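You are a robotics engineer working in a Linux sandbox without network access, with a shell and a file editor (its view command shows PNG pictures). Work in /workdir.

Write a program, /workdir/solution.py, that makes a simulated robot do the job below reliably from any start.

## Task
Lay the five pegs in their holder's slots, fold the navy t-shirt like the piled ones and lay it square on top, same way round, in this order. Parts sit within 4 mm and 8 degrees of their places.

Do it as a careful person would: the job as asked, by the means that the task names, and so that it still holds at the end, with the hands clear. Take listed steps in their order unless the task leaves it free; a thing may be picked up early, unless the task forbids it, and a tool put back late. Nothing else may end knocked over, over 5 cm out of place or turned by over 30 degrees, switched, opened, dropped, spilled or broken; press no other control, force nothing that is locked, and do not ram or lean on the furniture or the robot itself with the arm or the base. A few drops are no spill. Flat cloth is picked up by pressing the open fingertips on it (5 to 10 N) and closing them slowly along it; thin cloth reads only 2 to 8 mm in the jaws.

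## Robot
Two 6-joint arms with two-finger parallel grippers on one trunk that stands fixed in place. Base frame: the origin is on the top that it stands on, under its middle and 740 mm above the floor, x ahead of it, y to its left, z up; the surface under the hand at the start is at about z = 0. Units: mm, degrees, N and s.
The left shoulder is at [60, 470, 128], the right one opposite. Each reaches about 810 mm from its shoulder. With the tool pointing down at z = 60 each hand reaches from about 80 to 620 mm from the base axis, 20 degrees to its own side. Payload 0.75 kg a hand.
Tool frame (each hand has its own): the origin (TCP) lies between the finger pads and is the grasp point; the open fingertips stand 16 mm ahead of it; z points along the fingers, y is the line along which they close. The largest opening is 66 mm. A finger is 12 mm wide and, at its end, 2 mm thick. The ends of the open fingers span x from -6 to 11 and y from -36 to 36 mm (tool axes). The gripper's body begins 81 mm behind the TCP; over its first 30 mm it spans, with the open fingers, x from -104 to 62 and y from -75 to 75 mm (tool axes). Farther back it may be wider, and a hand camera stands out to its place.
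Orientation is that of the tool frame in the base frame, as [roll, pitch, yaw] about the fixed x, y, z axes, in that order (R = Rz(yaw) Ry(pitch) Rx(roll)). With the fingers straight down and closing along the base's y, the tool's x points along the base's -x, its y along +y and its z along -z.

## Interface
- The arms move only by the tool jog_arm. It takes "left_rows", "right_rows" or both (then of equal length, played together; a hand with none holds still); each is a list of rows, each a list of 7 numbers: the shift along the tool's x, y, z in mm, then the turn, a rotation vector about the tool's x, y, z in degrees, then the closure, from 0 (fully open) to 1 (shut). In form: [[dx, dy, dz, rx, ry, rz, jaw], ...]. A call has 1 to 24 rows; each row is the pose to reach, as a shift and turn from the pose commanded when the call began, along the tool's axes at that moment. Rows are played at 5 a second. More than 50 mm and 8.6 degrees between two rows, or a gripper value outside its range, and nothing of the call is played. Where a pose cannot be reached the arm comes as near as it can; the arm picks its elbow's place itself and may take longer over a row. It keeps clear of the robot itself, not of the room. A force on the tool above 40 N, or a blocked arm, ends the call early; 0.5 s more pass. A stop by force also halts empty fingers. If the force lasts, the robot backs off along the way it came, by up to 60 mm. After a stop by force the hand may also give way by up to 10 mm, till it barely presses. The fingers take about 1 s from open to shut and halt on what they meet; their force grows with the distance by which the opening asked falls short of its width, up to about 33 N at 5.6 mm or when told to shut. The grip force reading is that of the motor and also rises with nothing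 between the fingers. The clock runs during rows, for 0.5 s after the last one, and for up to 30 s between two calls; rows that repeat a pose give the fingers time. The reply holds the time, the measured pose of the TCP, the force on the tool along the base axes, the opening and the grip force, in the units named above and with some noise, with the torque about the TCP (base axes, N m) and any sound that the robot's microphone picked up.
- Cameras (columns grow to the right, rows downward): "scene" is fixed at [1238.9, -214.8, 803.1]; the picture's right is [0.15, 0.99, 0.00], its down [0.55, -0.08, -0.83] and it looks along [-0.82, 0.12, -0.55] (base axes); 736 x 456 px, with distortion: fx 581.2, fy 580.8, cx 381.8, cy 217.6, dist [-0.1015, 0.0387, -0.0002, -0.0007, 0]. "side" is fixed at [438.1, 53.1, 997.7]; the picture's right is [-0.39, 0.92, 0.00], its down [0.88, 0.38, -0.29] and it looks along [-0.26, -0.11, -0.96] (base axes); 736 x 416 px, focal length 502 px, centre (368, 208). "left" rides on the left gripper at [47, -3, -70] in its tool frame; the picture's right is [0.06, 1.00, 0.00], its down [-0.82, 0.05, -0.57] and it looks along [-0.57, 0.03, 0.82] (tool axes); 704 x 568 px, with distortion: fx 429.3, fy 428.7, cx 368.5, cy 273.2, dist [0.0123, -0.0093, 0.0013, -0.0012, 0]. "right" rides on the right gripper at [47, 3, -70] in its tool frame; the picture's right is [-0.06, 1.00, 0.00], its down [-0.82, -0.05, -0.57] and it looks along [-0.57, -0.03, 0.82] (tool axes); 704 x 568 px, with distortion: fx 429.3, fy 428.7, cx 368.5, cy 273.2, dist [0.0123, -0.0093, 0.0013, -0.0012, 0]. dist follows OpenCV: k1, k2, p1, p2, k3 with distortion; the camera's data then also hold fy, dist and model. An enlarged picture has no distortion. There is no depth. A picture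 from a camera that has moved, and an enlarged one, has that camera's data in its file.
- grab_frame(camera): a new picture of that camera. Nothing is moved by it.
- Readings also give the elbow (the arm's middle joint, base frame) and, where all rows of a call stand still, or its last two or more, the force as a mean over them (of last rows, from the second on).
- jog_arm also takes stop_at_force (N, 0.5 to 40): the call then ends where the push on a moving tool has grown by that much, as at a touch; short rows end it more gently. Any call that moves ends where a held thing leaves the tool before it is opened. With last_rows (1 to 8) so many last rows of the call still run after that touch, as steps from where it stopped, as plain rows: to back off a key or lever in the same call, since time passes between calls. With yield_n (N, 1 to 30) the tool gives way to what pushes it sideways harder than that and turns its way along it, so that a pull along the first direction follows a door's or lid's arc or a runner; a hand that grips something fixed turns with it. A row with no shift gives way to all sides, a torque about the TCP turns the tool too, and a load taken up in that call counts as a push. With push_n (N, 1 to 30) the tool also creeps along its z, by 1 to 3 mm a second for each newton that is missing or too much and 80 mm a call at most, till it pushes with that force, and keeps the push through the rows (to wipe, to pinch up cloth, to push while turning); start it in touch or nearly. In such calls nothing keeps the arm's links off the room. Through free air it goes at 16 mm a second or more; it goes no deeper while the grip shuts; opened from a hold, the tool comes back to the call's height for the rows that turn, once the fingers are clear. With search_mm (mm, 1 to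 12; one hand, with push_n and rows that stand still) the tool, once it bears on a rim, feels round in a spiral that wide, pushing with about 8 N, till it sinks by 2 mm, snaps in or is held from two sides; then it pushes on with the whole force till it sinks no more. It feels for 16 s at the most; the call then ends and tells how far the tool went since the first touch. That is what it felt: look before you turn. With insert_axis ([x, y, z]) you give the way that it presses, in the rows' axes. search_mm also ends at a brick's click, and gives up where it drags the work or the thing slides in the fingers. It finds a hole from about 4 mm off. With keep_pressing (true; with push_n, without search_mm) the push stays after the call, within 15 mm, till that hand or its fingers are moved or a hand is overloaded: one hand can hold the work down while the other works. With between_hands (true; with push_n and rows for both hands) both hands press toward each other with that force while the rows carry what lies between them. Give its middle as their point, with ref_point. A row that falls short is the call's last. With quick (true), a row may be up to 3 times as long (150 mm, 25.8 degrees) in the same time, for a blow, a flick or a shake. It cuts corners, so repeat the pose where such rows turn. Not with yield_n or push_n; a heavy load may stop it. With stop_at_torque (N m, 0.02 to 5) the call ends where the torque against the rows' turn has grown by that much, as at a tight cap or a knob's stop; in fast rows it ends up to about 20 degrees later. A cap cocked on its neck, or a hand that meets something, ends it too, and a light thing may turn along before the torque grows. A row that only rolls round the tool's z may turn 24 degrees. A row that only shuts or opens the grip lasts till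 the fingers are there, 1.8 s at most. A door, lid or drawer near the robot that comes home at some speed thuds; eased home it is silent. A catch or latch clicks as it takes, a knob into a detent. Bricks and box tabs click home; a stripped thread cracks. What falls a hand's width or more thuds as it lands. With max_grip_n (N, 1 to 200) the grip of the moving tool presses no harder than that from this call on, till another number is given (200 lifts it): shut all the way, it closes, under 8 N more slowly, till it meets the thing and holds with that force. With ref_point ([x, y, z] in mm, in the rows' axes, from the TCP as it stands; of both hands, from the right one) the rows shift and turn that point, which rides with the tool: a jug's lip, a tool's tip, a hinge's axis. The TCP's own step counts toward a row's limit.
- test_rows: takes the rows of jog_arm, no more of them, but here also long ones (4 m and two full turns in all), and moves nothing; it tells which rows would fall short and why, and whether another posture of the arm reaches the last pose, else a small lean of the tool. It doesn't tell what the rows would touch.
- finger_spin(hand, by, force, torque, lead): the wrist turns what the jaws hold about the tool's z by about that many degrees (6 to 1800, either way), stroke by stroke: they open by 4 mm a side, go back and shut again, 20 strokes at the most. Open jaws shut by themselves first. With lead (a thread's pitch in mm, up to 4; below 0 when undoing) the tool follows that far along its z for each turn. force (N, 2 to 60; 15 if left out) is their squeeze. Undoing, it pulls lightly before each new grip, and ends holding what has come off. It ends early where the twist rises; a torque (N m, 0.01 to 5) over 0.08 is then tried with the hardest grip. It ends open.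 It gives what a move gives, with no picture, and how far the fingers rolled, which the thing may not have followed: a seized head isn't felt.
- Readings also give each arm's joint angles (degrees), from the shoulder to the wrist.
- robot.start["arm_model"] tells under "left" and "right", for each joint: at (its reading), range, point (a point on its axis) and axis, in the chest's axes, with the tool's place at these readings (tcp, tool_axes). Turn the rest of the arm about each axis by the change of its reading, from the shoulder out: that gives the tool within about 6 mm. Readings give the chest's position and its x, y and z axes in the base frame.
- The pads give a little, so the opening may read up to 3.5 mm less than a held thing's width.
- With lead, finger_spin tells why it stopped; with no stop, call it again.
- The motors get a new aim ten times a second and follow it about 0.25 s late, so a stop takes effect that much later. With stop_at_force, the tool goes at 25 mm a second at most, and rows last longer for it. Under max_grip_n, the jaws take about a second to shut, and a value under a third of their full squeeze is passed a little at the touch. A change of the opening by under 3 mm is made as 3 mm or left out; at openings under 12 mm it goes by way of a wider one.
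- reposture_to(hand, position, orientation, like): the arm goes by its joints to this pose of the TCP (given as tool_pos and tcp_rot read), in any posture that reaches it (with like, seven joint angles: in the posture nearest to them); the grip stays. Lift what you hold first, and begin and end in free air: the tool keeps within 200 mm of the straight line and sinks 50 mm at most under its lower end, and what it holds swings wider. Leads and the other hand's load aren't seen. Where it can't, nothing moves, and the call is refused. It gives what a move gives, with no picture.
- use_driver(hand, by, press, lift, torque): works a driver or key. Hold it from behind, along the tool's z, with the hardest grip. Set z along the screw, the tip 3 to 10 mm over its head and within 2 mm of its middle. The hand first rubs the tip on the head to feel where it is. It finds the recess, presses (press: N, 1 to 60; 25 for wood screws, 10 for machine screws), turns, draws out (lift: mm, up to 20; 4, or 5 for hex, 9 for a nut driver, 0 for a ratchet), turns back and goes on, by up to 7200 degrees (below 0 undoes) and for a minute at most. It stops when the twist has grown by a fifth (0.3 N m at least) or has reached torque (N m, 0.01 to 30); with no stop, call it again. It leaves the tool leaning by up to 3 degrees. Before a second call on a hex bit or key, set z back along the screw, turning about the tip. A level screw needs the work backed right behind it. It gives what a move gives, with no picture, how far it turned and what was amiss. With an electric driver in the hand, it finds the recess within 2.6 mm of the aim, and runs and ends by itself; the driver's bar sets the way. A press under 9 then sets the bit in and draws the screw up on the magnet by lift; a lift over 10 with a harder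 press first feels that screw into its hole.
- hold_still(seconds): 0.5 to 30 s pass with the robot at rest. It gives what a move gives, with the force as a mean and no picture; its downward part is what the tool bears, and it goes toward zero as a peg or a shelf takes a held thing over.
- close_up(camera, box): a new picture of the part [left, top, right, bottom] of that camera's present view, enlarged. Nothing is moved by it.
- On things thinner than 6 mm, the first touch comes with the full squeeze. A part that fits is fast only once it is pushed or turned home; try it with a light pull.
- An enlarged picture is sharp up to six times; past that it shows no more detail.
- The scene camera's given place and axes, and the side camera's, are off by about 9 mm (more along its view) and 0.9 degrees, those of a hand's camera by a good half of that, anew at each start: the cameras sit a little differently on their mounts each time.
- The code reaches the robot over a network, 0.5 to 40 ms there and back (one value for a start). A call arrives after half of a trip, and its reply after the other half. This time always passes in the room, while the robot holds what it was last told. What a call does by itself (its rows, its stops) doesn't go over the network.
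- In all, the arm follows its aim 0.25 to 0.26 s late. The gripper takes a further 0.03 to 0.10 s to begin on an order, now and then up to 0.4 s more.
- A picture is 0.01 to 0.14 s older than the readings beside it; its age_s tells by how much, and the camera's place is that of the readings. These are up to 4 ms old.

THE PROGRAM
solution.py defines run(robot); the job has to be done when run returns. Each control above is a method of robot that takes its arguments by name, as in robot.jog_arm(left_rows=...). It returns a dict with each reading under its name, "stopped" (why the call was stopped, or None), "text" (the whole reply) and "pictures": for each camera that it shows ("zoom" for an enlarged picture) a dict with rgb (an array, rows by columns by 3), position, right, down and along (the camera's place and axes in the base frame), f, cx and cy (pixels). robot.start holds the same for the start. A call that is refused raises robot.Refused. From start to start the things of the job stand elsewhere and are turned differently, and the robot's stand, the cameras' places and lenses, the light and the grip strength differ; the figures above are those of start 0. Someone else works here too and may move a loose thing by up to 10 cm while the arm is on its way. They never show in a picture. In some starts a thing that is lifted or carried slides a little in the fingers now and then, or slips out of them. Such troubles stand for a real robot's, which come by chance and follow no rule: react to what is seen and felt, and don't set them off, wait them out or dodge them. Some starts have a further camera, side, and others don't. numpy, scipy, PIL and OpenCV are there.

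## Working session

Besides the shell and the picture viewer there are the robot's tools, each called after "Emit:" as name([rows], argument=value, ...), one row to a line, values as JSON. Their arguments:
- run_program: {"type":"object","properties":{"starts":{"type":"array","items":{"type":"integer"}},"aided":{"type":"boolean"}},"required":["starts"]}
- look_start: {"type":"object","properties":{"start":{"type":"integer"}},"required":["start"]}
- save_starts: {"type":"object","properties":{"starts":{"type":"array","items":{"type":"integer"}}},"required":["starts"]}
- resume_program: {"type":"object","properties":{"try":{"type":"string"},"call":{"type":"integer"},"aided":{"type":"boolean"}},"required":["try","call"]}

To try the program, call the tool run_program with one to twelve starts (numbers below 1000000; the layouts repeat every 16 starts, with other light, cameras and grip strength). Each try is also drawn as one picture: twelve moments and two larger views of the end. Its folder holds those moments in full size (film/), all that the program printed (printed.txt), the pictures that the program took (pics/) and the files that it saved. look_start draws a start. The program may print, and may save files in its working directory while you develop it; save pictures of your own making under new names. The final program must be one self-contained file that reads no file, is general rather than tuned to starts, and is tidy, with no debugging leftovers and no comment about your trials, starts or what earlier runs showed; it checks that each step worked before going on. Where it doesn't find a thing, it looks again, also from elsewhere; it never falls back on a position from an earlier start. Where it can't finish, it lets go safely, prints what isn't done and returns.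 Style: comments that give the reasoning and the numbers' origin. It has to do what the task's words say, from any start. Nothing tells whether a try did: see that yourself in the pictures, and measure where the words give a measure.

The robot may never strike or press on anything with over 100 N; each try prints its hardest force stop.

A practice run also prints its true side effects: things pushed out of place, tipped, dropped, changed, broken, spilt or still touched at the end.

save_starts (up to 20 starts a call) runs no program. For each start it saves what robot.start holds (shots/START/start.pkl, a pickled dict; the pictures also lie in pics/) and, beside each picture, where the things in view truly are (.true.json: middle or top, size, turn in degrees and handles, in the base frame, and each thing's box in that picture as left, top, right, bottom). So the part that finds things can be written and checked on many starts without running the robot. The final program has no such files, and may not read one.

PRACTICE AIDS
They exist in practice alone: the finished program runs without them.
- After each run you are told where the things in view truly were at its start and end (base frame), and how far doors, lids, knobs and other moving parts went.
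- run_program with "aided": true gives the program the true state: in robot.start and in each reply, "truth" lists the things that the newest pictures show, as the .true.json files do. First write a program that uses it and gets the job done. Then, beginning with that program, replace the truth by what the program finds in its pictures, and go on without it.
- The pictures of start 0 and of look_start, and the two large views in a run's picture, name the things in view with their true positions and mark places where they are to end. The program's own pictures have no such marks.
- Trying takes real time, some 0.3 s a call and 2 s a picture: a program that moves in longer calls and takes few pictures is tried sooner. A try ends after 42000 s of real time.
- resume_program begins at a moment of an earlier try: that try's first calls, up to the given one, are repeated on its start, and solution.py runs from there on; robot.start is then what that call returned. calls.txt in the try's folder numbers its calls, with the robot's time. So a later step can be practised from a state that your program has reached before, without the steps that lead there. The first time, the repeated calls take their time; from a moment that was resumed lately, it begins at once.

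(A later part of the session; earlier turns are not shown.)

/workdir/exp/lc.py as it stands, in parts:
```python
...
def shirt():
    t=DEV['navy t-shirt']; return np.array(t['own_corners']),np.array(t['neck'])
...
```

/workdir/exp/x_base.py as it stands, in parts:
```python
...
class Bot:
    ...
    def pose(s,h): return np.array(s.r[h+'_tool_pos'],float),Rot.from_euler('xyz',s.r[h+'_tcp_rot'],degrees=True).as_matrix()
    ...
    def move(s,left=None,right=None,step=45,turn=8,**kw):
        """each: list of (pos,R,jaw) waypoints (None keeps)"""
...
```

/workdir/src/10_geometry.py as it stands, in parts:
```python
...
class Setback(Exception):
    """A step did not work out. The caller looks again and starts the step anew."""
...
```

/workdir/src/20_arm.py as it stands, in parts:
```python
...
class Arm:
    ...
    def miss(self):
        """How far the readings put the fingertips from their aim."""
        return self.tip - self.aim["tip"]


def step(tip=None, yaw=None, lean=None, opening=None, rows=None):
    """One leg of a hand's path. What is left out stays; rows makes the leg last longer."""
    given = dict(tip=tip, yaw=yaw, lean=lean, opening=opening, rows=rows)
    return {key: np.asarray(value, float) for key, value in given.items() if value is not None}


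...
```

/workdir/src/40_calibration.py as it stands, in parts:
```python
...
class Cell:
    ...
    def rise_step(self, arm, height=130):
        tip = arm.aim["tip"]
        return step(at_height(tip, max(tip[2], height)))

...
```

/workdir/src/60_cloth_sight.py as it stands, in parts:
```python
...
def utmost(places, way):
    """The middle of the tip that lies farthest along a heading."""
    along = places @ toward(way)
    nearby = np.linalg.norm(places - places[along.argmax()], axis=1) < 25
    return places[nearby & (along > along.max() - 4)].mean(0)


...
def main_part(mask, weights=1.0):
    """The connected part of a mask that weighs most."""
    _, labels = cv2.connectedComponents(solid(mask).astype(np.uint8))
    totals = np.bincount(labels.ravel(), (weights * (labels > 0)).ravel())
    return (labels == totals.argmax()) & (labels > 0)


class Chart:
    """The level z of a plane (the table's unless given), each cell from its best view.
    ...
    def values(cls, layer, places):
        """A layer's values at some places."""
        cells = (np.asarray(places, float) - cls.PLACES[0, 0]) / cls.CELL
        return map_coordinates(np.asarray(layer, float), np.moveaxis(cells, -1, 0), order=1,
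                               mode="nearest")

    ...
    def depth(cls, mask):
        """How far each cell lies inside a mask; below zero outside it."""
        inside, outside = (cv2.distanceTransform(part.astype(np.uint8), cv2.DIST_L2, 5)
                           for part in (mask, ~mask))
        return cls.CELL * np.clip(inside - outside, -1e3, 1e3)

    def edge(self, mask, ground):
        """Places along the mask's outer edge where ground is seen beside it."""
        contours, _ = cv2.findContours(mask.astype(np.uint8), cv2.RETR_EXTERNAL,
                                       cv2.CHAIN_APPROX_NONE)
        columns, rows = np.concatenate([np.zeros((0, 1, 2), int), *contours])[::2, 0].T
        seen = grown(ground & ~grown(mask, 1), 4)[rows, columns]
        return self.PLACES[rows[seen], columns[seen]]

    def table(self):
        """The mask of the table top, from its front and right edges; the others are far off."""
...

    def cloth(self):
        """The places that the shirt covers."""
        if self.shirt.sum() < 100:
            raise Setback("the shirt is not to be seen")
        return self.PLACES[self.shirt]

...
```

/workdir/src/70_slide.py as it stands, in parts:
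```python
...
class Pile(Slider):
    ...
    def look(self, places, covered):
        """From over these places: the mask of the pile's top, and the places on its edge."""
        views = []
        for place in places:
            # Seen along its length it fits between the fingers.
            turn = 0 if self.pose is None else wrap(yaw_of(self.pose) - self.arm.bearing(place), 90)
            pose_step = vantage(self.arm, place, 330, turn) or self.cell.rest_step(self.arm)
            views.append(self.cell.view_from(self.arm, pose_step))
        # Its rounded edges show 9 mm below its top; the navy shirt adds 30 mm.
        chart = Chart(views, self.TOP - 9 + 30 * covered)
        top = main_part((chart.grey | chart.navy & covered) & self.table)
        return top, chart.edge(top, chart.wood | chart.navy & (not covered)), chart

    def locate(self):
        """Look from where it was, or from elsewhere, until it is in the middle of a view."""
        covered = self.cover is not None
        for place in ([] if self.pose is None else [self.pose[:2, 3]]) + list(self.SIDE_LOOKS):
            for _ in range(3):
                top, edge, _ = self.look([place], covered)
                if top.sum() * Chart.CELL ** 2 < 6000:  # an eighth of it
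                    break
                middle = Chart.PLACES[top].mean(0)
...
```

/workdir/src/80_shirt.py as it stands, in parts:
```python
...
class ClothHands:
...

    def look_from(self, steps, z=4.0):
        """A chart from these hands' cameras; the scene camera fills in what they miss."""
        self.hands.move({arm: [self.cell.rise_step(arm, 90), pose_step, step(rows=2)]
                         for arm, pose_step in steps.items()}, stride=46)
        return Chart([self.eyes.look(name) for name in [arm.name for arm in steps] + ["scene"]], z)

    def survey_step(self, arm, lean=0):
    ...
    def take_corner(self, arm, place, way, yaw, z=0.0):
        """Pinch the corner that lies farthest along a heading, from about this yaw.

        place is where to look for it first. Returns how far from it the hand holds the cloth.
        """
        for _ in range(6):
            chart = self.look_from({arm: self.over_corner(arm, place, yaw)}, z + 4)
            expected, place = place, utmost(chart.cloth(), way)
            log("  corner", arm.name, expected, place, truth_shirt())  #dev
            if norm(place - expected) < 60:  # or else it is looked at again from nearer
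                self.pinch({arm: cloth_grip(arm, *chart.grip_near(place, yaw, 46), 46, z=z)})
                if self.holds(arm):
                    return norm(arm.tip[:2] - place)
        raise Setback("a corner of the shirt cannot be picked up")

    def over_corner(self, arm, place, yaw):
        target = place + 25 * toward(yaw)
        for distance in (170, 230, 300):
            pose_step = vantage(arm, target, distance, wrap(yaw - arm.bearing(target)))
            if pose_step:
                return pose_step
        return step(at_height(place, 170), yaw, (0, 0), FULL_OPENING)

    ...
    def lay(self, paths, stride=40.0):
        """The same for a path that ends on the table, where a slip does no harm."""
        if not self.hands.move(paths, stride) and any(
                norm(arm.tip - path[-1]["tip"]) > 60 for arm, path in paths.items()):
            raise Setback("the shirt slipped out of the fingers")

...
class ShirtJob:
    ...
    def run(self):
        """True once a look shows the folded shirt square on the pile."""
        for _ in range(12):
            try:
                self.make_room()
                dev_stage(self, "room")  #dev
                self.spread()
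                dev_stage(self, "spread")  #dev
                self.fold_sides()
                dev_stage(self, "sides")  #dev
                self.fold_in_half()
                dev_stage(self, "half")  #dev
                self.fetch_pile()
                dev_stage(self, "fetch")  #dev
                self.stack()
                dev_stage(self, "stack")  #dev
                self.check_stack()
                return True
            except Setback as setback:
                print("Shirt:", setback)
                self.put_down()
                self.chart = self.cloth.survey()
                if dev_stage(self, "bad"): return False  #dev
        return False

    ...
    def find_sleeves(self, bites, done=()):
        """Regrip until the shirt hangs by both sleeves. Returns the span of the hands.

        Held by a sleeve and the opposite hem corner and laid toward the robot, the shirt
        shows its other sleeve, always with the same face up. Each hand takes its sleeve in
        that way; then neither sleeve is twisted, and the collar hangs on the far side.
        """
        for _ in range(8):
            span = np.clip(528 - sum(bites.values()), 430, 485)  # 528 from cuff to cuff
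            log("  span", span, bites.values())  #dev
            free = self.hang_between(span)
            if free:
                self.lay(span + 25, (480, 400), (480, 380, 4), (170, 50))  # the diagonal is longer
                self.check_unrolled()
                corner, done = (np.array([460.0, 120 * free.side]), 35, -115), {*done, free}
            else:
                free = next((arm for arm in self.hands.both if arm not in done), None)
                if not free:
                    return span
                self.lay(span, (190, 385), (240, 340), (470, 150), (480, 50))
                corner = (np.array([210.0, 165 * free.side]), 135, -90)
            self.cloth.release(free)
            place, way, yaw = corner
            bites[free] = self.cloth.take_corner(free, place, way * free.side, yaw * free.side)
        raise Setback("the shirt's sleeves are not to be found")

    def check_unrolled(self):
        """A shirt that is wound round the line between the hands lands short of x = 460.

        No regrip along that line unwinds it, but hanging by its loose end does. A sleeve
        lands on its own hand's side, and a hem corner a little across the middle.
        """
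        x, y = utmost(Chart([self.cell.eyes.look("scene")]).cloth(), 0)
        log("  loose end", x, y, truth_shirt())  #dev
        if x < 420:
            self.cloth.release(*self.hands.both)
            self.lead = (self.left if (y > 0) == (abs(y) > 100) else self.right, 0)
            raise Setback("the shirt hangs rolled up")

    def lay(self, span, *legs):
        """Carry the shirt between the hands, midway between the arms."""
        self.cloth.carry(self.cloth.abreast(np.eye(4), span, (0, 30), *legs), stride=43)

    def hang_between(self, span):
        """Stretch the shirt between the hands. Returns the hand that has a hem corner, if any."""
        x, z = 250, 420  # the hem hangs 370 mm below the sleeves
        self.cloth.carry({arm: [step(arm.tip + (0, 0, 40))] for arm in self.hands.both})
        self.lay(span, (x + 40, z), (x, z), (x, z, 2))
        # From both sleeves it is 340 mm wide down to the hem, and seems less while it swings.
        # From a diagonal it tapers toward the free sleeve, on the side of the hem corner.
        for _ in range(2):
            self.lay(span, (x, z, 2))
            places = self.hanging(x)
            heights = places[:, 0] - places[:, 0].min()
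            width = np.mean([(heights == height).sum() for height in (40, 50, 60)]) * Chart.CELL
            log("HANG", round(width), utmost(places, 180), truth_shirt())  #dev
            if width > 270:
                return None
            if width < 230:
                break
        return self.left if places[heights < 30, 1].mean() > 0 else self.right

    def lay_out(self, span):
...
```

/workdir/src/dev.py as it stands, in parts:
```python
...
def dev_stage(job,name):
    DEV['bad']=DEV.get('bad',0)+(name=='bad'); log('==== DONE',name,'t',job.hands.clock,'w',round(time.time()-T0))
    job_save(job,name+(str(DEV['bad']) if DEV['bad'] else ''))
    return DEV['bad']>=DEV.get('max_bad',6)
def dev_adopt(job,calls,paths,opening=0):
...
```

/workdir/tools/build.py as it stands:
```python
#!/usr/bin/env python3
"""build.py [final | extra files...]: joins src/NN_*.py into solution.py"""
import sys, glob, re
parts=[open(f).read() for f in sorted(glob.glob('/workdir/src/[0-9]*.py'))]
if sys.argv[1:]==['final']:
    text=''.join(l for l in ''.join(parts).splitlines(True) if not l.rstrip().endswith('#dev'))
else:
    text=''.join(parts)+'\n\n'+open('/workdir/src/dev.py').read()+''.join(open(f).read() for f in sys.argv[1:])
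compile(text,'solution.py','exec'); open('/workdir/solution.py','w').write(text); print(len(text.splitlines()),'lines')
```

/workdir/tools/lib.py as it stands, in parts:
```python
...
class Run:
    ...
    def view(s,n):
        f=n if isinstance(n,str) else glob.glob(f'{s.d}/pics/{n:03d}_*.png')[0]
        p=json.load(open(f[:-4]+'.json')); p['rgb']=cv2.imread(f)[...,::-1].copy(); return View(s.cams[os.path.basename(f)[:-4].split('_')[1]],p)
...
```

View /workdir/v/m.png

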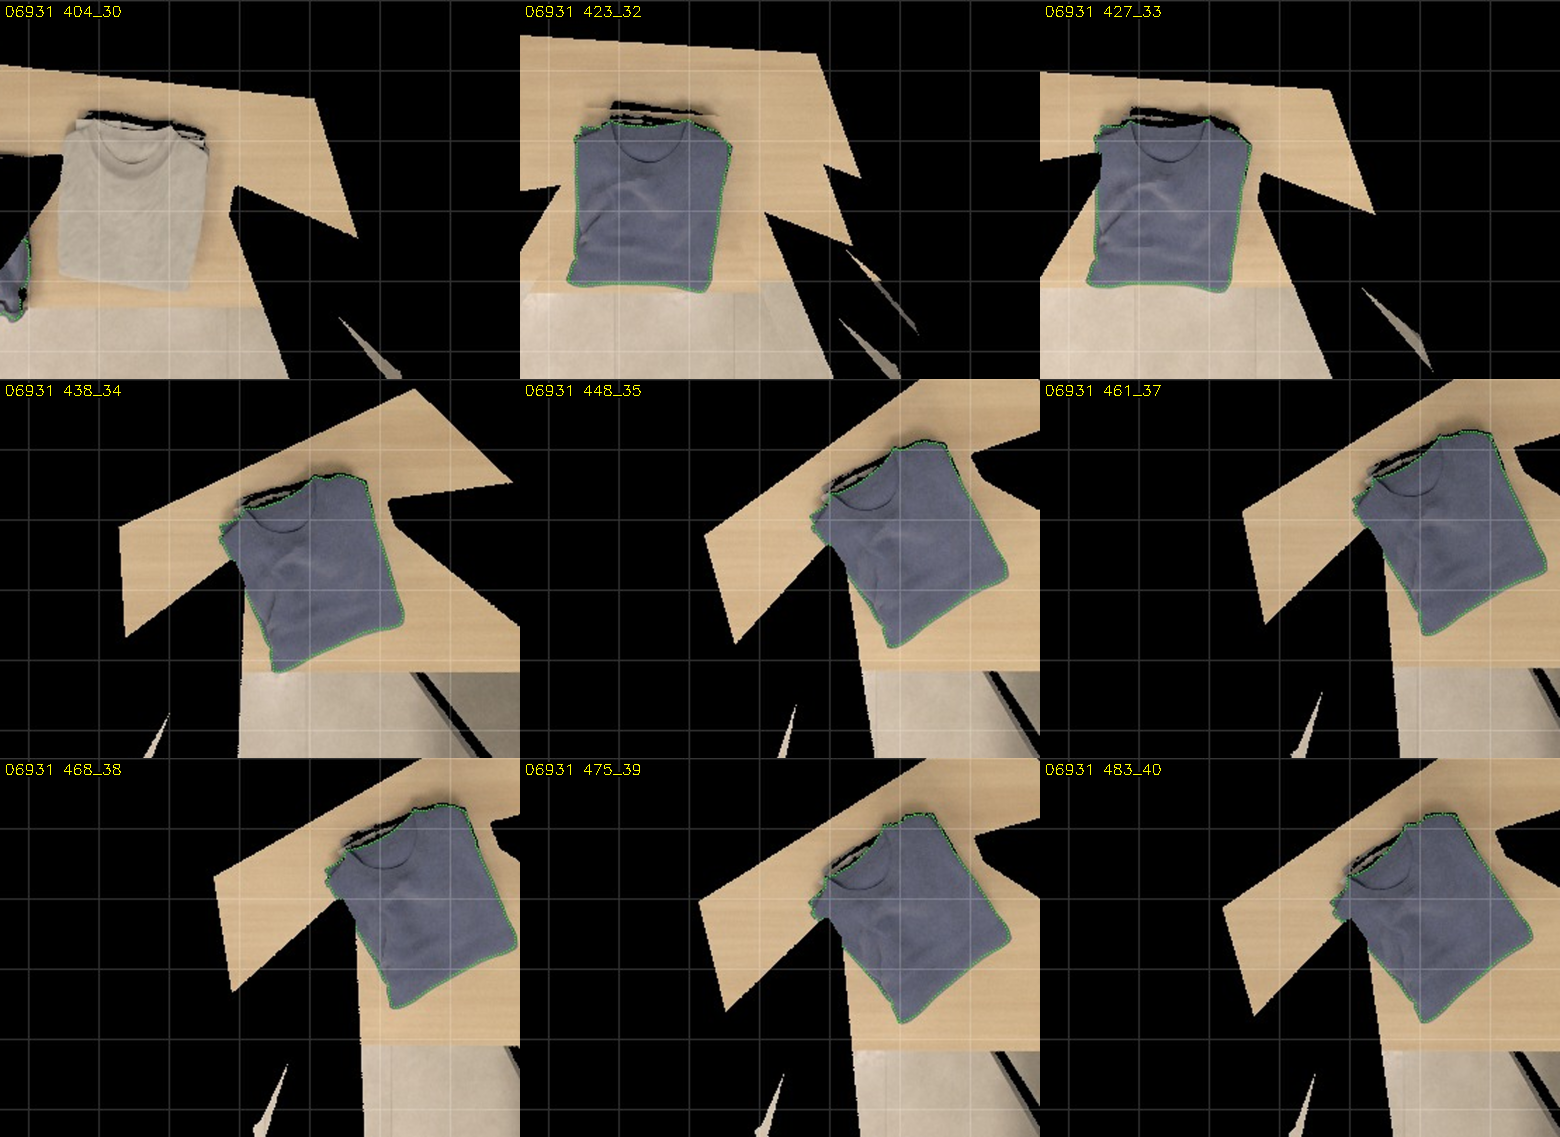

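```bash
cd /workdir && cp -r src src_bak_069 && python3 - <<'EOF'
import re
def sub(path, old, new):
    s = open(path).read(); assert s.count(old) == 1, (path, old, s.count(old)); open(path, 'w').write(s.replace(old, new))
S='src/80_shirt.py'
sub(S, '''    def look_from(self, steps, z=4.0):
        """A chart from these hands' cameras; the scene camera fills in what they miss."""
        self.hands.move({arm: [self.cell.rise_step(arm, 90), pose_step, step(rows=2)]
                         for arm, pose_step in steps.items()}, stride=46)
        return Chart([self.eyes.look(name) for name in [arm.name for arm in steps] + ["scene"]], z)
''', '''    def look_from(self, steps, z=4.0, wide=True):
        """A chart from these hands' cameras; if wide, the scene camera fills in what they miss."""
        self.hands.move({arm: [self.cell.rise_step(arm, 90), pose_step, step(rows=2)]
                         for arm, pose_step in steps.items()}, stride=46)
        names = [arm.name for arm in steps] + ["scene"] * wide
        return Chart([self.eyes.look(name) for name in names], z)
''')
sub(S, '''        for _ in range(6):
            chart = self.look_from({arm: self.over_corner(arm, place, yaw)}, z + 4)
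            expected, place = place, utmost(chart.cloth(), way)
''', '''        # To the scene camera, cloth that hangs in the air can look like a corner on the table.
        for wide in (True, False) * 3:
            chart = self.look_from({arm: self.over_corner(arm, place, yaw)}, z + 4, wide)
            if not chart.shows_shirt():
                continue
            expected, place = place, utmost(chart.cloth(), way)
''')
sub(S, '''            free = self.hang_between(span)
            if free:
                self.lay(span + 25, (480, 400), (480, 380, 4), (170, 50))  # the diagonal is longer
                self.check_unrolled()
                corner, done = (np.array([460.0, 120 * free.side]), 35, -115), {*done, free}
            else:
                free = next((arm for arm in self.hands.both if arm not in done), None)
                if not free:
                    return span
                self.lay(span, (190, 385), (240, 340), (470, 150), (480, 50))
                corner = (np.array([210.0, 165 * free.side]), 135, -90)
''', '''            if self.hangs_by_sleeves(span):
                free = next((arm for arm in self.hands.both if arm not in done), None)
                if not free:
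                    return span
                self.lay(span, (190, 385), (240, 340), (470, 150), (480, 50))
                corner = (np.array([210.0, 165 * free.side]), 135, -90)
            else:
                self.lay(span + 25, (480, 400), (480, 380, 4), (170, 50))  # the diagonal is longer
                free = self.hand_for_loose_sleeve()
                corner, done = (np.array([460.0, 120 * free.side]), 35, -115), {*done, free}
''')
sub(S, '''    def check_unrolled(self):
        """A shirt that is wound round the line between the hands lands short of x = 460.

        No regrip along that line unwinds it, but hanging by its loose end does. A sleeve
        lands on its own hand's side, and a hem corner a little across the middle.
        """
''', '''    def hand_for_loose_sleeve(self):
        """A sleeve lands at x = 460 on its own hand's side, a hem corner just across the middle.

        A shirt that is wound round the line between the hands lands shorter. No regrip along
        that line unwinds it, but hanging by its loose end does.
        """
''')
sub(S, '''            raise Setback("the shirt hangs rolled up")
''', '''            raise Setback("the shirt hangs rolled up")
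        return self.left if y > 0 else self.right
''')
sub(S, '''    def hang_between(self, span):
        """Stretch the shirt between the hands. Returns the hand that has a hem corner, if any."""
''', '''    def hangs_by_sleeves(self, span):
        """Stretch the shirt between the hands, and tell from its shape how they hold it."""
''')
sub(S, '''        # From a diagonal it tapers toward the free sleeve, on the side of the hem corner.
''', '''        # From a diagonal it tapers toward the free sleeve.
''')
sub(S, '''            if width > 270:
                return None
            if width < 230:
                break
        return self.left if places[heights < 30, 1].mean() > 0 else self.right
''', '''            if not 230 <= width <= 270:
                break
        return width > 270
''')
sub(S, "        for _ in range(12):\n            try:", "        for _ in range(16):\n            try:")
sub('src/dev.py', "DEV.get('max_bad',6)", "DEV.get('max_bad',10)")
C='src/60_cloth_sight.py'
sub(C, '''    def cloth(self):
        """The places that the shirt covers."""
        if self.shirt.sum() < 100:
''', '''    def shows_shirt(self):
        return self.shirt.sum() >= 100  # 4 square centimetres

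    def cloth(self):
        """The places that the shirt covers."""
        if not self.shows_shirt():
''')
P='src/70_slide.py'
sub(P, '''        # Its rounded edges show 9 mm below its top; the navy shirt adds 30 mm.
        chart = Chart(views, self.TOP - 9 + 30 * covered)
        top = main_part((chart.grey | chart.navy & covered) & self.table)
        return top, chart.edge(top, chart.wood | chart.navy & (not covered)), chart
''', '''        # Its rounded edges show 9 mm below its top; the navy shirt adds 30 mm.
        z = self.TOP - 9 + 30 * covered
        chart, floor = Chart(views, z), np.any([self.floor_behind(view, z) for view in views], 0)
        top = main_part(chart.grey & ~floor | chart.navy & self.table & covered)
        ground = chart.wood | (floor & chart.known if covered else chart.navy)
        return top, chart.edge(top, ground), chart

    def floor_behind(self, view, z):
        """The cells at level z through which a view sees the floor, which is as grey as a pile."""
        eye = view.pose[:3, 3]
        behind = eye[:2] + (Chart.PLACES - eye[:2]) * eye[2] / (eye[2] - z)
        return Chart.values(Chart.depth(self.table), behind) < 8
''')
EOF
python3 tools/build.py && python3 tools/lint.py; ls tools; ls runs/069_start31 | grep -v chart; ls runs/069_start31/pics | tail -5
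```

```text
2481 lines
afterpress.py
attempts.py
build.py
cal1.py
cal2.py
cal3.py
crop.py
ends.py
fing.py
fit_sag.py
hangs.py
last.sh
lg.sh
lib.py
lint.py
mont.py
ortho.py
pic.py
pinches.py
see.sh
show.sh
stack.py
strokes.py
t_bulge.py
t_chart.py
t_col.py
t_col2.py
t_face.py
t_find.py
t_hang.py
t_hang2.py
t_laid.py
t_outline.py
t_pile.py
t_seated.py
t_slide.py
top.py
x.sh
z.sh
bad1.pkl
calls.txt
fetch1.pkl
film
film.png
half1.pkl
log.txt
pics
printed.txt
room.pkl
room1.pkl
sides1.pkl
solution.py
spread1.pkl
stack1.pkl
state.pkl
532_right.png
534_right.json
534_right.png
537_right.json
537_right.png
```

```bash
cd /workdir && cat src/30_sight.py
```

```text
# ------------------------------------------------------------------ pictures

def picture_pose(picture):
    pose = frame(picture["position"])
    axes = np.column_stack([picture["right"], picture["down"], picture["along"]])
    pose[:3, :3] = Rotation.from_matrix(axes).as_matrix()
    return pose


def blurred(image, sigma):
    return cv2.GaussianBlur(np.asarray(image, np.float32), (0, 0), sigma)


def disc(radius):
    return cv2.getStructuringElement(cv2.MORPH_ELLIPSE, (2 * radius + 1,) * 2)


def grown(mask, radius):
    return cv2.dilate(mask.astype(np.uint8), disc(radius)) > 0


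class Camera:
    """A camera with what has been learnt about it: its errors and its colour of wood."""

    def __init__(self, name, arm=None):
        self.name, self.arm = name, arm
        # A hand camera's errors are its arm's; the fixed one is off by 9 mm and 0.9 degrees.
        self.errors = arm.errors if arm else np.zeros(6)
        self.error_sizes = Arm.ERROR_SIZES if arm else np.array([8, 8, 14, 0.8, 0.8, 0.8])
        self.wood_samples = []
        self.fingers = None  # the pixels that the open fingers hide

    def learn_wood(self, view):
        """The table is the only large thing with clearly less blue than red."""
        wood = (view.blueness < -0.45) & (view.smooth[..., 1] > 60)
        if wood.mean() > 0.1:
            self.wood_samples.append([np.median(view.redness[wood]),
                                      np.median(view.blueness[wood])])

    @property
    def wood(self):
        return np.median(self.wood_samples or [[0.28, -0.75]], axis=0)


class View:
    """One picture: its geometry, and its pixels sorted by colour.

    Exposure and colour cast differ between cameras, so colours are told apart by the
    logarithms of channel ratios, counted from those of the wood in the same camera.
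    """

    def __init__(self, camera, picture):
        self.camera = camera
        self.rgb = picture["rgb"]
        self.matrix = np.array([[picture["f"], 0, picture["cx"]],
                                [0, picture.get("fy", picture["f"]), picture["cy"]], [0, 0, 1]])
        self.distortion = np.array(picture.get("dist", np.zeros(5)), float)
        self.given = picture_pose(picture)
        if camera.arm:
            self.joints = camera.arm.joints_for(self.given @ inverse(camera.arm.mount))
            self.torques = weight_torques(self.joints)
        self.place()

    def pose_with(self, errors):
        arm = self.camera.arm
        if not arm:
            return nudged(self.given, errors)
        return nudged(arm.true_pose(self.joints, self.torques, errors) @ arm.mount, errors[15:])

    def place(self):
        """Apply the camera's errors as now known."""
        self.pose = self.pose_with(self.camera.errors)

    @property
    def tool(self):
        """The pose of the tool that carried the camera."""
        return self.camera.arm.true_pose(self.joints, self.torques, self.camera.errors)

    def project(self, points, pose=None):
        """Pixels of points; what lies behind or far beside the camera lands far outside."""
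        pose = self.pose if pose is None else pose
        local = (np.asarray(points, float) - pose[:3, 3]) @ pose[:3, :3]
        depth = np.maximum(local[..., 2], 1e-3)
        x, y = np.clip(local[..., 0] / depth, -1.5, 1.5), np.clip(local[..., 1] / depth, -1.5, 1.5)
        k1, k2, p1, p2 = self.distortion[:4]
        square = x * x + y * y
        gain = 1 + k1 * square + k2 * square ** 2
        bent = np.stack([x * gain + 2 * p1 * x * y + p2 * (square + 2 * x * x),
                         y * gain + p1 * (square + 2 * y * y) + 2 * p2 * x * y], -1)
        return bent * np.diag(self.matrix)[:2] + self.matrix[:2, 2]

    def locate(self, pixels, z):
        """Where the pixels' rays meet the level z."""
        pixels = np.asarray(pixels, float).reshape(-1, 1, 2)
        rays = at_height(cv2.undistortPoints(pixels, self.matrix, self.distortion)[:, 0], 1)
        rays = rays @ self.pose[:3, :3].T
        eye = self.pose[:3, 3]
        return eye + rays * ((z - eye[2]) / np.minimum(rays[:, 2], -1e-3))[:, None]

    def pixels_per_mm(self, point):
        return self.matrix[0, 0] / max(20.0, (point - self.pose[:3, 3]) @ self.pose[:3, 2])

    def sample(self, image, points):
        """The image's values at a grid of points; zero outside the picture."""
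        pixels = self.project(points).astype(np.float32)
        return cv2.remap(np.asarray(image, np.float32), pixels[..., 0], pixels[..., 1],
                         cv2.INTER_LINEAR)

    @cached_property
    def smooth(self):
        return blurred(self.rgb, 0.7) + 4  # the 4 keeps grain in the dark from making colour

    @cached_property
    def redness(self):
        return np.log(self.smooth[..., 0] / self.smooth[..., 1])

    @cached_property
    def blueness(self):
        return np.log(self.smooth[..., 2] / self.smooth[..., 0])

    @cached_property
    def brightness(self):
        """About 1 for wood, 0.3 for the navy cloth and 0.2 for the black arms."""
        red = self.smooth[..., 0]
        return red / np.percentile(red[::4, ::4], 90)

    @cached_property
    def lit(self):
        return self.brightness > 0.26

    @cached_property
    def orange(self):
        """From 0 for wood to 1 for a peg, which is about 0.45 redder."""
        return np.clip((self.redness - self.camera.wood[0] - 0.1) / 0.25, 0, 1) * self.lit

    @cached_property
    def pale_orange(self):
        """The same for a peg off the wood, whose faces pale where they mirror the holder."""
        return np.clip((self.redness - self.camera.wood[0] - 0.04) / 0.15, 0, 1) * self.lit

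    @cached_property
    def grey(self):
        """The holder and the top of the pile, which are about 0.55 bluer than wood."""
        return (self.blueness > self.camera.wood[1] + 0.3) & self.lit & ~self.navy

    @cached_property
    def navy(self):
        """The shirt is 0.9 bluer than wood, and 0.7 in its shadows; the arms reach 0.6."""
        bluer = blurred(self.blueness, 0.8) - self.camera.wood[1]
        return (bluer > 0.8) | ((bluer > 0.65) & (self.brightness < 0.5))

    @cached_property
    def wood(self):
        """The table; the floor beneath it is 0.2 bluer, and the bench beside it redder."""
        bluer = blurred(self.blueness, 0.8) - self.camera.wood[1]
        return (bluer < 0.14) & self.lit & (self.orange < 0.3)

    @cached_property
    def clear(self):
        """Where neither the fingers nor an arm hide the table."""
        fingers = False if self.camera.fingers is None else self.camera.fingers
        return (self.lit | self.navy) & np.logical_not(fingers)


# ------------------------------------------------- finding pegs and the holder

# Both as measured in the hand camera. The holder's x runs along its slots.
HOLDER_SIZE = np.array([92.0, 176.0])
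RIM = 15.0
SLOT_SIZE = np.array([80.0, 26.0])
SLOT_OFFSETS = 34.0 * np.arange(-2, 3)
SLOT_FLOOR = 6.0
# A peg lies on its side, nose along +x. Its silhouette is made of the jaws and the two
# prongs, each convex and 13 mm high; its core holds the grey spring, gaps and pale faces.
PEG_LENGTH, PEG_HEIGHT = 76.2, 16.0
PEG_BOTTOM, PEG_TOP = 1.6, 14.4
PEG_PARTS = ([(-3.5, 7.45), (20, 8.5), (38.1, 5), (38.1, -5), (20, -8.5), (-3.5, -7.45)],
             [(-38.1, 11.4), (-3.5, 7.45), (-3.5, 2.85), (-38.1, 7.8)],
             [(-38.1, -11.4), (-3.5, -7.45), (-3.5, -2.85), (-38.1, -7.8)])
PEG_CORE = ([(-35, 8.3), (-3.5, 5), (-3.5, -5), (-35, -8.3)],
            [(-3.5, 5), (20, 5.8), (35, 2.6), (35, -2.6), (20, -5.8), (-3.5, -5)])
# Where things may be: x and y from, x and y to.
WORK_AREA = np.array([[20.0, -640.0], [640.0, 820.0]])


def in_work_area(place):
    return bool(np.all((WORK_AREA[0] < place[:2]) & (place[:2] < WORK_AREA[1])))


class PegPatch:
    """The part of a picture round a peg, at 1 px per mm, to match a peg's silhouette with."""

    FINE = 4  # silhouettes are drawn this much finer and then averaged down

    def __init__(self, view, centre, reach=75, lowest=PEG_BOTTOM, pale=False):
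        """What is below lowest on the peg may be hidden, and counts neither way."""
        self.view, self.lowest = view, lowest
        self.scale = 1 / view.pixels_per_mm(centre)
        self.size = 2 * reach
        self.shift = reach - self.scale * view.project(centre)
        warp = np.column_stack([np.eye(2) * self.scale, self.shift])
        self.orange, self.known = (
            cv2.warpAffine(blurred(image, max(0.3, 0.4 / self.scale)), warp, (self.size,) * 2)
            for image in (view.pale_orange if pale else view.orange, view.lit))

    def draw(self, pose, parts=PEG_PARTS, lowest=None):
        canvas = np.zeros((self.size * self.FINE,) * 2, np.uint8)
        for part in parts:
            solid = np.vstack([at_height(part, lowest or self.lowest), at_height(part, PEG_TOP)])
            pixels = self.view.project(carry(pose, solid)) * self.scale + self.shift
            fine = np.round(16 * ((pixels + 0.5) * self.FINE - 0.5)).astype(np.int32)
            cv2.fillConvexPoly(canvas, cv2.convexHull(fine), 255, shift=4)
        return cv2.resize(canvas, (self.size,) * 2, interpolation=cv2.INTER_AREA) / np.float32(255)

    def search(self, centre):
        """The level pose that covers most orange and least else, in steps of 15 degrees."""
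        evidence = blurred(2 * self.orange - self.known, 1.5)
        best, margin = (-np.inf, None), self.size // 2 - 50
        for yaw in range(0, 360, 15):
            pose = flat(centre, yaw, centre[2] - PEG_HEIGHT / 2)
            template = self.draw(pose)[margin:-margin, margin:-margin]
            _, score, _, corner = cv2.minMaxLoc(cv2.matchTemplate(evidence, template, cv2.TM_CCORR))
            if score > best[0]:
                pixel = self.view.project(centre) + (np.array(corner) - margin) / self.scale
                best = (score, flat(self.view.locate(pixel, centre[2])[0], yaw, pose[2, 3]))
        return best[1]

    def weight(self, pose, sigma):
        """Which pixels count: not those of other pegs, and in the end only the outline."""
        whole, drawn = self.draw(pose, lowest=PEG_BOTTOM), self.draw(pose)
        weight = grown(drawn > 0.5, int(2 * sigma + 1)) * (1 - whole + drawn)
        return weight * (1 - self.draw(pose, PEG_CORE, PEG_BOTTOM) * (sigma < 2.5))

    def judge(self, pose):
        """The share of the silhouette that is orange, and of a band round it that is not."""
        drawn, whole = self.draw(pose), self.draw(pose, lowest=PEG_BOTTOM) > 0.5
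        band = (grown(whole, 5) & ~grown(whole, 2)) * self.known
        return (float((drawn * self.orange).sum() / max(drawn.sum(), 1)),
                1 - float((band * self.orange).sum() / max(band.sum(), 1)))


def fit_peg(patches, pose, sizes):
    """Gauss-Newton on the silhouettes; sizes tell how far each number may be off."""
    sizes = np.array(sizes, float)
    free, change = np.flatnonzero(sizes), np.zeros(6)
    for sigma in (3, 3, 2, 1.3, 1, 0.8, 0.8):
        weights = [patch.weight(nudged(pose, change), sigma) for patch in patches]

        def misfit(trial):
            return np.concatenate([
                blurred(weight * (patch.draw(nudged(pose, trial)) * patch.known - patch.orange),
                        sigma).ravel() for patch, weight in zip(patches, weights)])
        slopes = np.column_stack([misfit(change + delta) - misfit(change - delta)
                                  for delta in 0.5 * np.eye(6)[free]])
        prior = 3 / sizes[free] ** 2
        change[free] -= np.linalg.solve(slopes.T @ slopes + np.diag(prior),
                                        slopes.T @ misfit(change) + prior * change[free])
    return nudged(pose, change)


def find_pegs(view, least=0.6):
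    """Pegs lying on the table, as (pose, share of it that is seen)."""
    solid = grown(view.orange > 0.6, 1).astype(np.uint8)
    count, labels, stats, middles = cv2.connectedComponentsWithStats(solid)
    pegs = []
    for label in range(1, count):
        centre = view.locate(middles[label], PEG_HEIGHT / 2)[0]
        # A peg covers 900 to 1900 mm2, by the view; two may touch.
        area = stats[label, cv2.CC_STAT_AREA] / view.pixels_per_mm(centre) ** 2
        if not (in_work_area(centre) and 300 < area < 5000):
            continue
        patch = PegPatch(view, centre, reach=100 if area > 2000 else 75)
        for _ in range(2):
            pose = fit_peg([patch], patch.search(centre), (15, 15, 0, 0, 0, 15))
            seen, clear = patch.judge(pose)
            if seen < least or clear < 0.7:
                break
            if all(norm(pose[:2, 3] - other[:2, 3]) > 12 for other, _ in pegs):
                pegs.append((pose, seen))
            if area < 2000:
                break
            rest = ~grown(patch.draw(pose) > 0.5, 1)
            patch.orange, patch.known = patch.orange * rest, patch.known * rest
    return pegs


def rim_edges():
    """Points along the edges of the holder's top, and the way from the rim across each."""
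    points, normals = [], []
    outlines = [(0, HOLDER_SIZE, 1)] + [(offset, SLOT_SIZE, -1) for offset in SLOT_OFFSETS]
    for (offset, size, outward), axis, side in itertools.product(outlines, (0, 1), (-1, 1)):
        across, along = side * np.eye(3)[axis], np.eye(3)[1 - axis]
        half = size[1 - axis] / 2 - 4
        for place in np.linspace(-half, half, int(half / 2.5) + 1):
            points.append(across * size[axis] / 2 + along * place + (0, offset, RIM))
            normals.append(across * outward)
    return np.array(points), np.array(normals)


def fit_holder(view, pose, sizes, ranges=(4, 3, 2, 1.5, 1)):
    """Fit the rims' edges, searched for within ranges (mm) of where they should be.

    Returns the pose and the edge points that bear it out, or None.
    """
    points, normals = rim_edges()
    sizes, change = np.array(sizes, float) + 1e-4, np.zeros(6)
    # The rims are the bluest thing about; an edge against a peg is no rim's.
    blue = np.log(view.smooth[..., 2])
    blocked = grown(view.pale_orange > 0.7, 2).astype(np.float32)
    for reach in ranges:
        now = nudged(pose, change)
        reach = max(reach, 2 / view.pixels_per_mm(now[:3, 3]))
        offsets = np.linspace(-reach, reach, 25)
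        lines = carry(now, points[:, None] + offsets[:, None] * normals[:, None])
        pixels = view.project(lines)
        drop = -np.gradient(map_coordinates(blue, pixels.T[::-1], order=1).T, axis=1)
        drop = cv2.blur(drop, (3, 1))
        edge, every = drop.argmax(1), np.arange(len(points))
        found = pixels[every, edge]
        usable = ((edge > 0) & (edge < 24) & (np.maximum(drop, 0).sum(1) > 0.08)
                  & (map_coordinates(blocked, found.T[::-1], order=1, cval=1) < 0.5)
                  & (view.sample(view.grey, lines[:, :1])[:, 0] > 0.5))
        if usable.sum() < 25:
            return None
        along = view.project(carry(now, points + np.cross(normals, (0, 0, 1)))) - pixels[:, 12]
        across = along[usable, ::-1] * (1, -1) / np.linalg.norm(along[usable], axis=1)[:, None]
        noise = max(0.4, 0.2 * view.pixels_per_mm(now[:3, 3]))

        def misfit(trial):
            shown = view.project(carry(nudged(pose, trial), points[usable]))
            return ((shown - found[usable]) * across).sum(1) / noise
        change = sizes * least_squares(lambda scaled: np.r_[misfit(scaled * sizes), 3 * scaled],
                                       change / sizes, loss="soft_l1", f_scale=1.5).x
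    good = np.abs(misfit(change)) < 2
    if good.mean() < 0.6 or (np.abs(normals[usable][good]).sum(0)[:2] < 4).any():
        return None
    return nudged(pose, change), points[usable][good]


def search_holder(view, area=WORK_AREA):
    """The holder's rough pose: bright rims in a grey oblong, in the picture seen from above."""
    cell = 2.0
    grid = np.stack(np.meshgrid(*(np.arange(low, high, cell) for low, high in area.T)), -1)
    grid = at_height(grid, RIM)
    known = view.sample(view.lit & (view.orange < 0.5), grid)
    blue = view.sample(np.log(view.smooth[..., 2]), grid)
    ridges = np.clip(blue - blurred(blue * known, 2.5) / (blurred(known, 2.5) + 1e-3), -0.15, 0.15)
    grey = view.sample(view.grey, grid)
    layers = np.dstack([ridges * grey / 0.15, 2 * grey - known]).astype(np.float32)
    half = 56
    local = cell * np.stack(np.meshgrid(*[np.arange(-half, half + 1)] * 2), -1)
    best = (0, None)
    for yaw in range(0, 180, 4):
        x, y = np.abs(local @ toward(yaw)), np.abs(local @ toward(yaw + 90))
        beyond = np.maximum(x - HOLDER_SIZE[0] / 2, y - HOLDER_SIZE[1] / 2)
        slot = (x < SLOT_SIZE[0] / 2) & (np.abs(wrap(y, 34)) < SLOT_SIZE[1] / 2)
        rims = (beyond < 0) & ~slot
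        template = np.dstack([4 * (rims - blurred(rims, 2.5)) * (beyond < 0),
                              1.0 * (beyond < 0) - 2 * ((beyond > 0) & (beyond < 14))])
        scores = cv2.matchTemplate(layers, template.astype(np.float32), cv2.TM_CCORR)
        _, score, _, (column, row) = cv2.minMaxLoc(scores)
        if score > best[0]:
            best = (score, flat(grid[row + half, column + half], yaw))
    return best[1]


def find_holder(view, near=None, sizes=(8, 8, 3, 0.7, 0.7, 5)):
    """The holder's pose and its edge points that were seen, or None."""
    area = WORK_AREA if near is None else near[:2, 3] + np.array([[-240], [240]])
    rough = search_holder(view, area)
    return None if rough is None else fit_holder(view, rough, sizes)
```

```bash
cd /workdir && cat src/40_calibration.py; cat tools/top.py
```

```text
# --------------------------------------------------------------- calibration

# The way from a hand's camera through between its fingertips, in the tool frame.
SIGHT_LINE = np.array([-0.45, 0, 0.89])
POLE_CLEARANCE = 150.0  # the trunk is a pole on the base axis; a hand is 104 mm to its side


def vantage(arm, target, distance, turn=0.0, lean=0.0):
    """A step that shows the target between the open fingers, this far beyond them.

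    turn counts from the arm's bearing, and lean away from its shoulder.
    """
    bearing = arm.bearing(target)
    for extra in sorted(range(-30, 60, 3), key=abs):
        leaned = (lean + extra) * toward(bearing)
        sight = tool_pose((0, 0, 0), bearing + turn, leaned)[:3, :3] @ SIGHT_LINE
        tip = at_height(target, 0) - distance * sight
        if (tip[2] > 130 and tip[0] > 90 and norm(tip[:2]) > POLE_CLEARANCE + 30
                and norm(tip[:2] - arm.shoulder[:2]) > 190
                and arm.reaches(tool_pose(tip, bearing + turn, leaned))):
            return step(tip, bearing + turn, leaned, FULL_OPENING)
    return None


def fingertip_corners(dark):
    """Pixels of the two corners of each fingertip, from the mask of the open fingers."""
    rows, columns = np.nonzero(dark)
    pixels, corners = np.column_stack([columns, rows]), []
    for inward, half in ((1, columns < dark.shape[1] / 2), (-1, columns >= dark.shape[1] / 2)):
        finger = pixels[half & (rows < dark.shape[0] / 2)]
        for way in ((0.8 * inward, -0.6), (inward, 0.12)):
            reach = finger @ way
            corners.append(finger[reach > reach.max() - 0.7].mean(0) + 0.7 * np.array(way))
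    return np.array(corners)


class Eyes:
    """The three cameras that every start has, and the errors of their readings.

    The readings put a hand's camera up to 6 degrees wrong. Pegs and holder lie still on
    the table, so seeing them from several postures tells those errors, by least squares.
    """

    def __init__(self, robot, hands):
        self.robot = robot
        self.cameras = {arm.name: Camera(arm.name, arm) for arm in hands.both}
        self.cameras["scene"] = Camera("scene")
        for name, camera in self.cameras.items():
            camera.learn_wood(View(camera, robot.start["pictures"][name]))
        self.views = []
        self.landmarks = []  # (kind, [x, y, yaw])
        self.sightings = []  # (view, landmark's number, its points, their pixels, noise in px)
        self.fingertips = {}  # camera: (view, points in the tool frame, their pixels)

    def look(self, name):
        picture = self.robot.grab_frame(camera=name)["pictures"][name]
        return View(self.cameras[name], picture)

    def study(self, view):
        """Add what a view shows to the evidence, and improve the errors by it."""
        view.camera.learn_wood(view)
        self.views.append(view)
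        self._record(view)
        self._solve()

    def conclude(self):
        """Find the fingertips, then measure all views anew with the errors taken out."""
        for camera in self.cameras.values():
            views = [view for view in self.views if view.camera is camera]
            if camera.arm and len(views) > 2:
                self._find_fingers(camera, views)
        self._solve()
        self.sightings = []
        for view in self.views:
            self._record(view)
        self._solve()

    def holder(self):
        poses = [flat(place, place[2]) for kind, place in self.landmarks if kind == "holder"]
        return poses[-1] if poses else None

    def pegs(self):
        return [place[:2] for kind, place in self.landmarks if kind == "peg"]

    def _find_fingers(self, camera, views):
        # The fingers are what stays dark, and in place, in every picture.
        dark = np.sort([view.brightness for view in views], axis=0)[-2] < 0.55
        _, labels = cv2.connectedComponents(dark.astype(np.uint8))
        middle = dark.shape[0] // 2
        dark &= np.isin(labels, labels[middle - 40:middle + 80, [0, -1]])
        camera.fingers = grown(dark, 4)
        points = [(TIP[0] + along, side * FULL_OPENING / 2, TIP[2])
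                  for side in (-1, 1) for along in (4.9, -4.9)]
        try:
            pixels = fingertip_corners(dark)
        except ValueError:
            return
        if np.abs(views[0].project(carry(views[0].tool, points)) - pixels).max() < 80:
            self.fingertips[camera] = (views[0], np.array(points), pixels)

    def _record(self, view):
        seen = []
        for pose, share in find_pegs(view, least=0.72):
            seen.append(("peg", pose, np.array([(-25.0, 0, 8), (25, 0, 8)]), 1.0))
        found = find_holder(view, sizes=(8, 8, 15, 3, 3, 5))
        if found and len(found[1]) > 110:
            pose, edges = found
            corners = edges[[np.argmax(edges @ (x, y, 0)) for x in (-1, 1) for y in (-1, 1)]]
            seen.append(("holder", pose, corners, 0.3))
        for (kind, pose, points, blur), number in zip(seen, self._identify(seen)):
            pixels = view.project(carry(pose, points))
            if number is None:
                number = len(self.landmarks)
                self.landmarks.append((kind, np.array([*pose[:2, 3], yaw_of(pose)])))
            elif abs(wrap(yaw_of(pose) - self.landmarks[number][1][2])) > 90:
                points = points * (-1, -1, 1)  # the holder looks the same from both sides
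            noise = 0.3 + blur * view.pixels_per_mm(pose[:3, 3])
            self.sightings.append((view, number, points, pixels, noise))

    def _identify(self, seen):
        """Each thing's landmark, under the one shift of the view that pairs up most."""
        pairs = [(index, number, place[:2] - pose[:2, 3])
                 for index, (kind, pose, _, _) in enumerate(seen)
                 for number, (sort, place) in enumerate(self.landmarks)
                 if kind == sort and norm(place[:2] - pose[:2, 3]) < 80
                 and abs(wrap(place[2] - yaw_of(pose), 360 if kind == "peg" else 180)) < 14]
        best, numbers = 0, {}
        for _, _, shift in pairs:
            agreed = {index: number for index, number, gap in pairs if norm(gap - shift) < 28}
            if len(agreed) - norm(shift) / 90 > best:
                best, numbers = len(agreed) - norm(shift) / 90, agreed
        return [numbers.get(index) for index in range(len(seen))]

    def _solve(self):
        cameras = list(self.cameras.values())
        sizes = np.concatenate([camera.error_sizes for camera in cameras])
        cuts = np.cumsum([len(camera.errors) for camera in cameras])

        def misfit(unknowns):
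            scaled, places = unknowns[:cuts[-1]], unknowns[cuts[-1]:].reshape(-1, 3)
            errors = dict(zip(cameras, np.split(scaled * sizes, cuts[:-1])))
            poses = {view: view.pose_with(errors[view.camera]) for view in self.views}
            things = [flat(place, place[2]) for place in places]
            terms = [(view.project(carry(things[number], points), poses[view]) - pixels) / noise
                     for view, number, points, pixels, noise in self.sightings]
            for camera, (view, points, pixels) in self.fingertips.items():
                mount = nudged(camera.arm.mount, errors[camera][15:])
                terms.append((view.project(points, mount) - pixels) / 1.5)
            terms = np.concatenate([np.zeros((0, 2))] + terms)
            # Far misses count for little: the thing may have been moved in between.
            misses = np.linalg.norm(terms, axis=1, keepdims=True) + 1e-9
            softened = terms * 3 * np.sqrt(np.log1p((misses / 3) ** 2)) / misses
            return np.r_[softened.ravel(), scaled]

        guess = np.concatenate([camera.errors / camera.error_sizes for camera in cameras]
                               + [place for _, place in self.landmarks])
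        result = least_squares(misfit, guess, max_nfev=25, ftol=1e-3)
        log("solve", len(self.sightings), len(self.landmarks), round(result.cost, 1), result.nfev)  #dev
        errors = np.split(result.x[:cuts[-1]] * sizes, cuts[:-1])
        for camera, solved in zip(cameras, errors):
            camera.errors[:] = solved
        for (_, place), solved in zip(self.landmarks, result.x[cuts[-1]:].reshape(-1, 3)):
            place[:] = solved
        for view in self.views:
            view.place()


class Cell:
    """The robot with its hands and eyes."""

    # Views for the calibration, as distance, turn and lean: the wrist's errors only part
    # from the camera's when it rolls, and the shoulder's from the elbow's when the reach varies.
    STUDY_VIEWS = ((330, 0, 0), (270, 80, 0), (200, 0, -25), (270, -80, 0), (220, -140, 20),
                   (380, 0, 25), (200, 30, 10))

    def __init__(self, robot):
        self.robot = robot
        self.hands = Hands(robot)
        self.eyes = Eyes(robot, self.hands)
        self.left, self.right = self.hands.both

    def rest_step(self, arm):
        """Ahead of the arm's own shoulder and high: clear of the other arm and of the view."""
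        return step((270, arm.side * 500, 300), 0, (0, 0), FULL_OPENING)

    def rest(self, *arms):
        """Raise these hands and take them aside."""
        paths = {}
        for arm in arms:
            if norm(arm.aim["tip"] - self.rest_step(arm)["tip"]) > 1:
                paths[arm] = [self.rise_step(arm), self.rest_step(arm)]
        if paths:
            self.hands.move(paths, stride=46)

    def rise_step(self, arm, height=130):
        tip = arm.aim["tip"]
        return step(at_height(tip, max(tip[2], height)))

    def view_from(self, arm, pose_step):
        # The step is held for two rows more, since a picture is older than its readings.
        self.hands.go(arm, self.rise_step(arm), pose_step, step(rows=2), stride=46)
        return self.eyes.look(arm.name)

    def look_at(self, place, distance):
        """A view of a place on the table by the hand on whose side it is."""
        arm = self.left if place[1] > 0 else self.right
        self.rest(self.hands.other(arm))
        return self.view_from(arm, vantage(arm, place, distance) or self.rest_step(arm))

    def let_go(self):
        """Lower what a hand still holds, open the fingers and rise."""
        for arm in self.hands.both:
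            if arm.aim["opening"] < 5 and arm.width > 0.8:
                self.hands.go(arm, step(at_height(arm.aim["tip"], 25)), stop_at_force=15)
            if arm.aim["opening"] < 30:
                self.hands.go(arm, step(opening=30))
            self.hands.go(arm, self.rise_step(arm))

    def calibrate(self):
        for arm in self.hands.both:
            self.hands.anchor(arm)
        self.rest(*self.hands.both)
        self.eyes.study(self.eyes.look("scene"))
        for arm in self.hands.both:
            for number, (distance, turn, lean) in enumerate(self.STUDY_VIEWS):
                target = self._study_target(arm, number)
                pose_step = vantage(arm, target, distance, turn * arm.side, lean)
                if pose_step:
                    self.eyes.study(self.view_from(arm, pose_step))
            self.rest(arm)
        self.eyes.conclude()
        log_calibration(self)  #dev

    def _study_target(self, arm, number):
        """The holder or the nearest pegs by turns; failing both, the table ahead."""
        holder, pegs = self.eyes.holder(), self.eyes.pegs()
        if holder is not None and number % 3 != 1 and norm(holder[:2, 3] - arm.shoulder[:2]) < 680:
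            return holder[:2, 3]
        pegs.sort(key=lambda place: norm(place - arm.shoulder[:2]))
        return np.mean(pegs[:3], axis=0) if pegs else np.array([350, 150.0 * arm.side])


#!/usr/bin/env python3
"""top.py run state cols call... : top-down maps (x down, y right, 100 mm grid) of pictures by call number -> v/m.png; env Z, BOX=x0,x1,y0,y1, RES"""
exec(open('/workdir/tools/lib.py').read())
from pic import pics
def topdown(v,z=3,box=(0,660,-350,750),res=0.8,gain=1.5):
    xs=np.arange(box[0],box[1],1/res); ys=np.arange(box[2],box[3],1/res)
    g=np.stack(np.meshgrid(xs,ys,indexing='ij'),-1)
    im=v.sample(v.rgb[...,::-1],at_height(g,z)); im=(255*(im.clip(0,255)/255)**(1/gain)).astype('u1')
    o=im.copy()
    for x in range(int(np.ceil(box[0]/100))*100,box[1],100):
        r=int((x-box[0])*res); cv2.line(o,(0,r),(o.shape[1],r),(255,255,255),1); cv2.putText(im,str(x),(2,r-2),0,0.4,(0,255,255),1); cv2.putText(o,str(x),(2,r-2),0,0.4,(0,255,255),1)
    for y in range(int(np.ceil(box[2]/100))*100,box[3],100):
        c=int((y-box[2])*res); cv2.line(o,(c,0),(c,o.shape[0]),(255,255,255),1); cv2.putText(im,str(y),(c+2,o.shape[0]-4),0,0.4,(0,255,255),1); cv2.putText(o,str(y),(c+2,o.shape[0]-4),0,0.4,(0,255,255),1)
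    return cv2.addWeighted(im,.75,o,.25,0)
def anyview(r,f):
    n=os.path.basename(f)[:-4].split('_')[1]
    if n=='zoom': r.cams['zoom']=r.cams['scene']
    if n not in r.cams: r.cams[n]=Camera(n)
    return r.view(f)
if __name__=='__main__':
    r=Run(sys.argv[1],sys.argv[2]); P=pics(sys.argv[1]); want=[]
    for a in sys.argv[4:]:
        lo,_,hi=a.partition('-'); want+=[c for c in P if int(lo)<=c<=int(hi or lo)]
    box=[int(x) for x in os.environ.get('BOX','0,660,-350,750').split(',')]
    ims=[topdown(anyview(r,P[c]),float(os.environ.get('Z',3)),box,float(os.environ.get('RES',.7))) for c in want]
    cv2.imwrite('/workdir/v/m.png',mont(ims,int(sys.argv[3]),ims[0].shape[1],[str(c) for c in want])); print(want)
```

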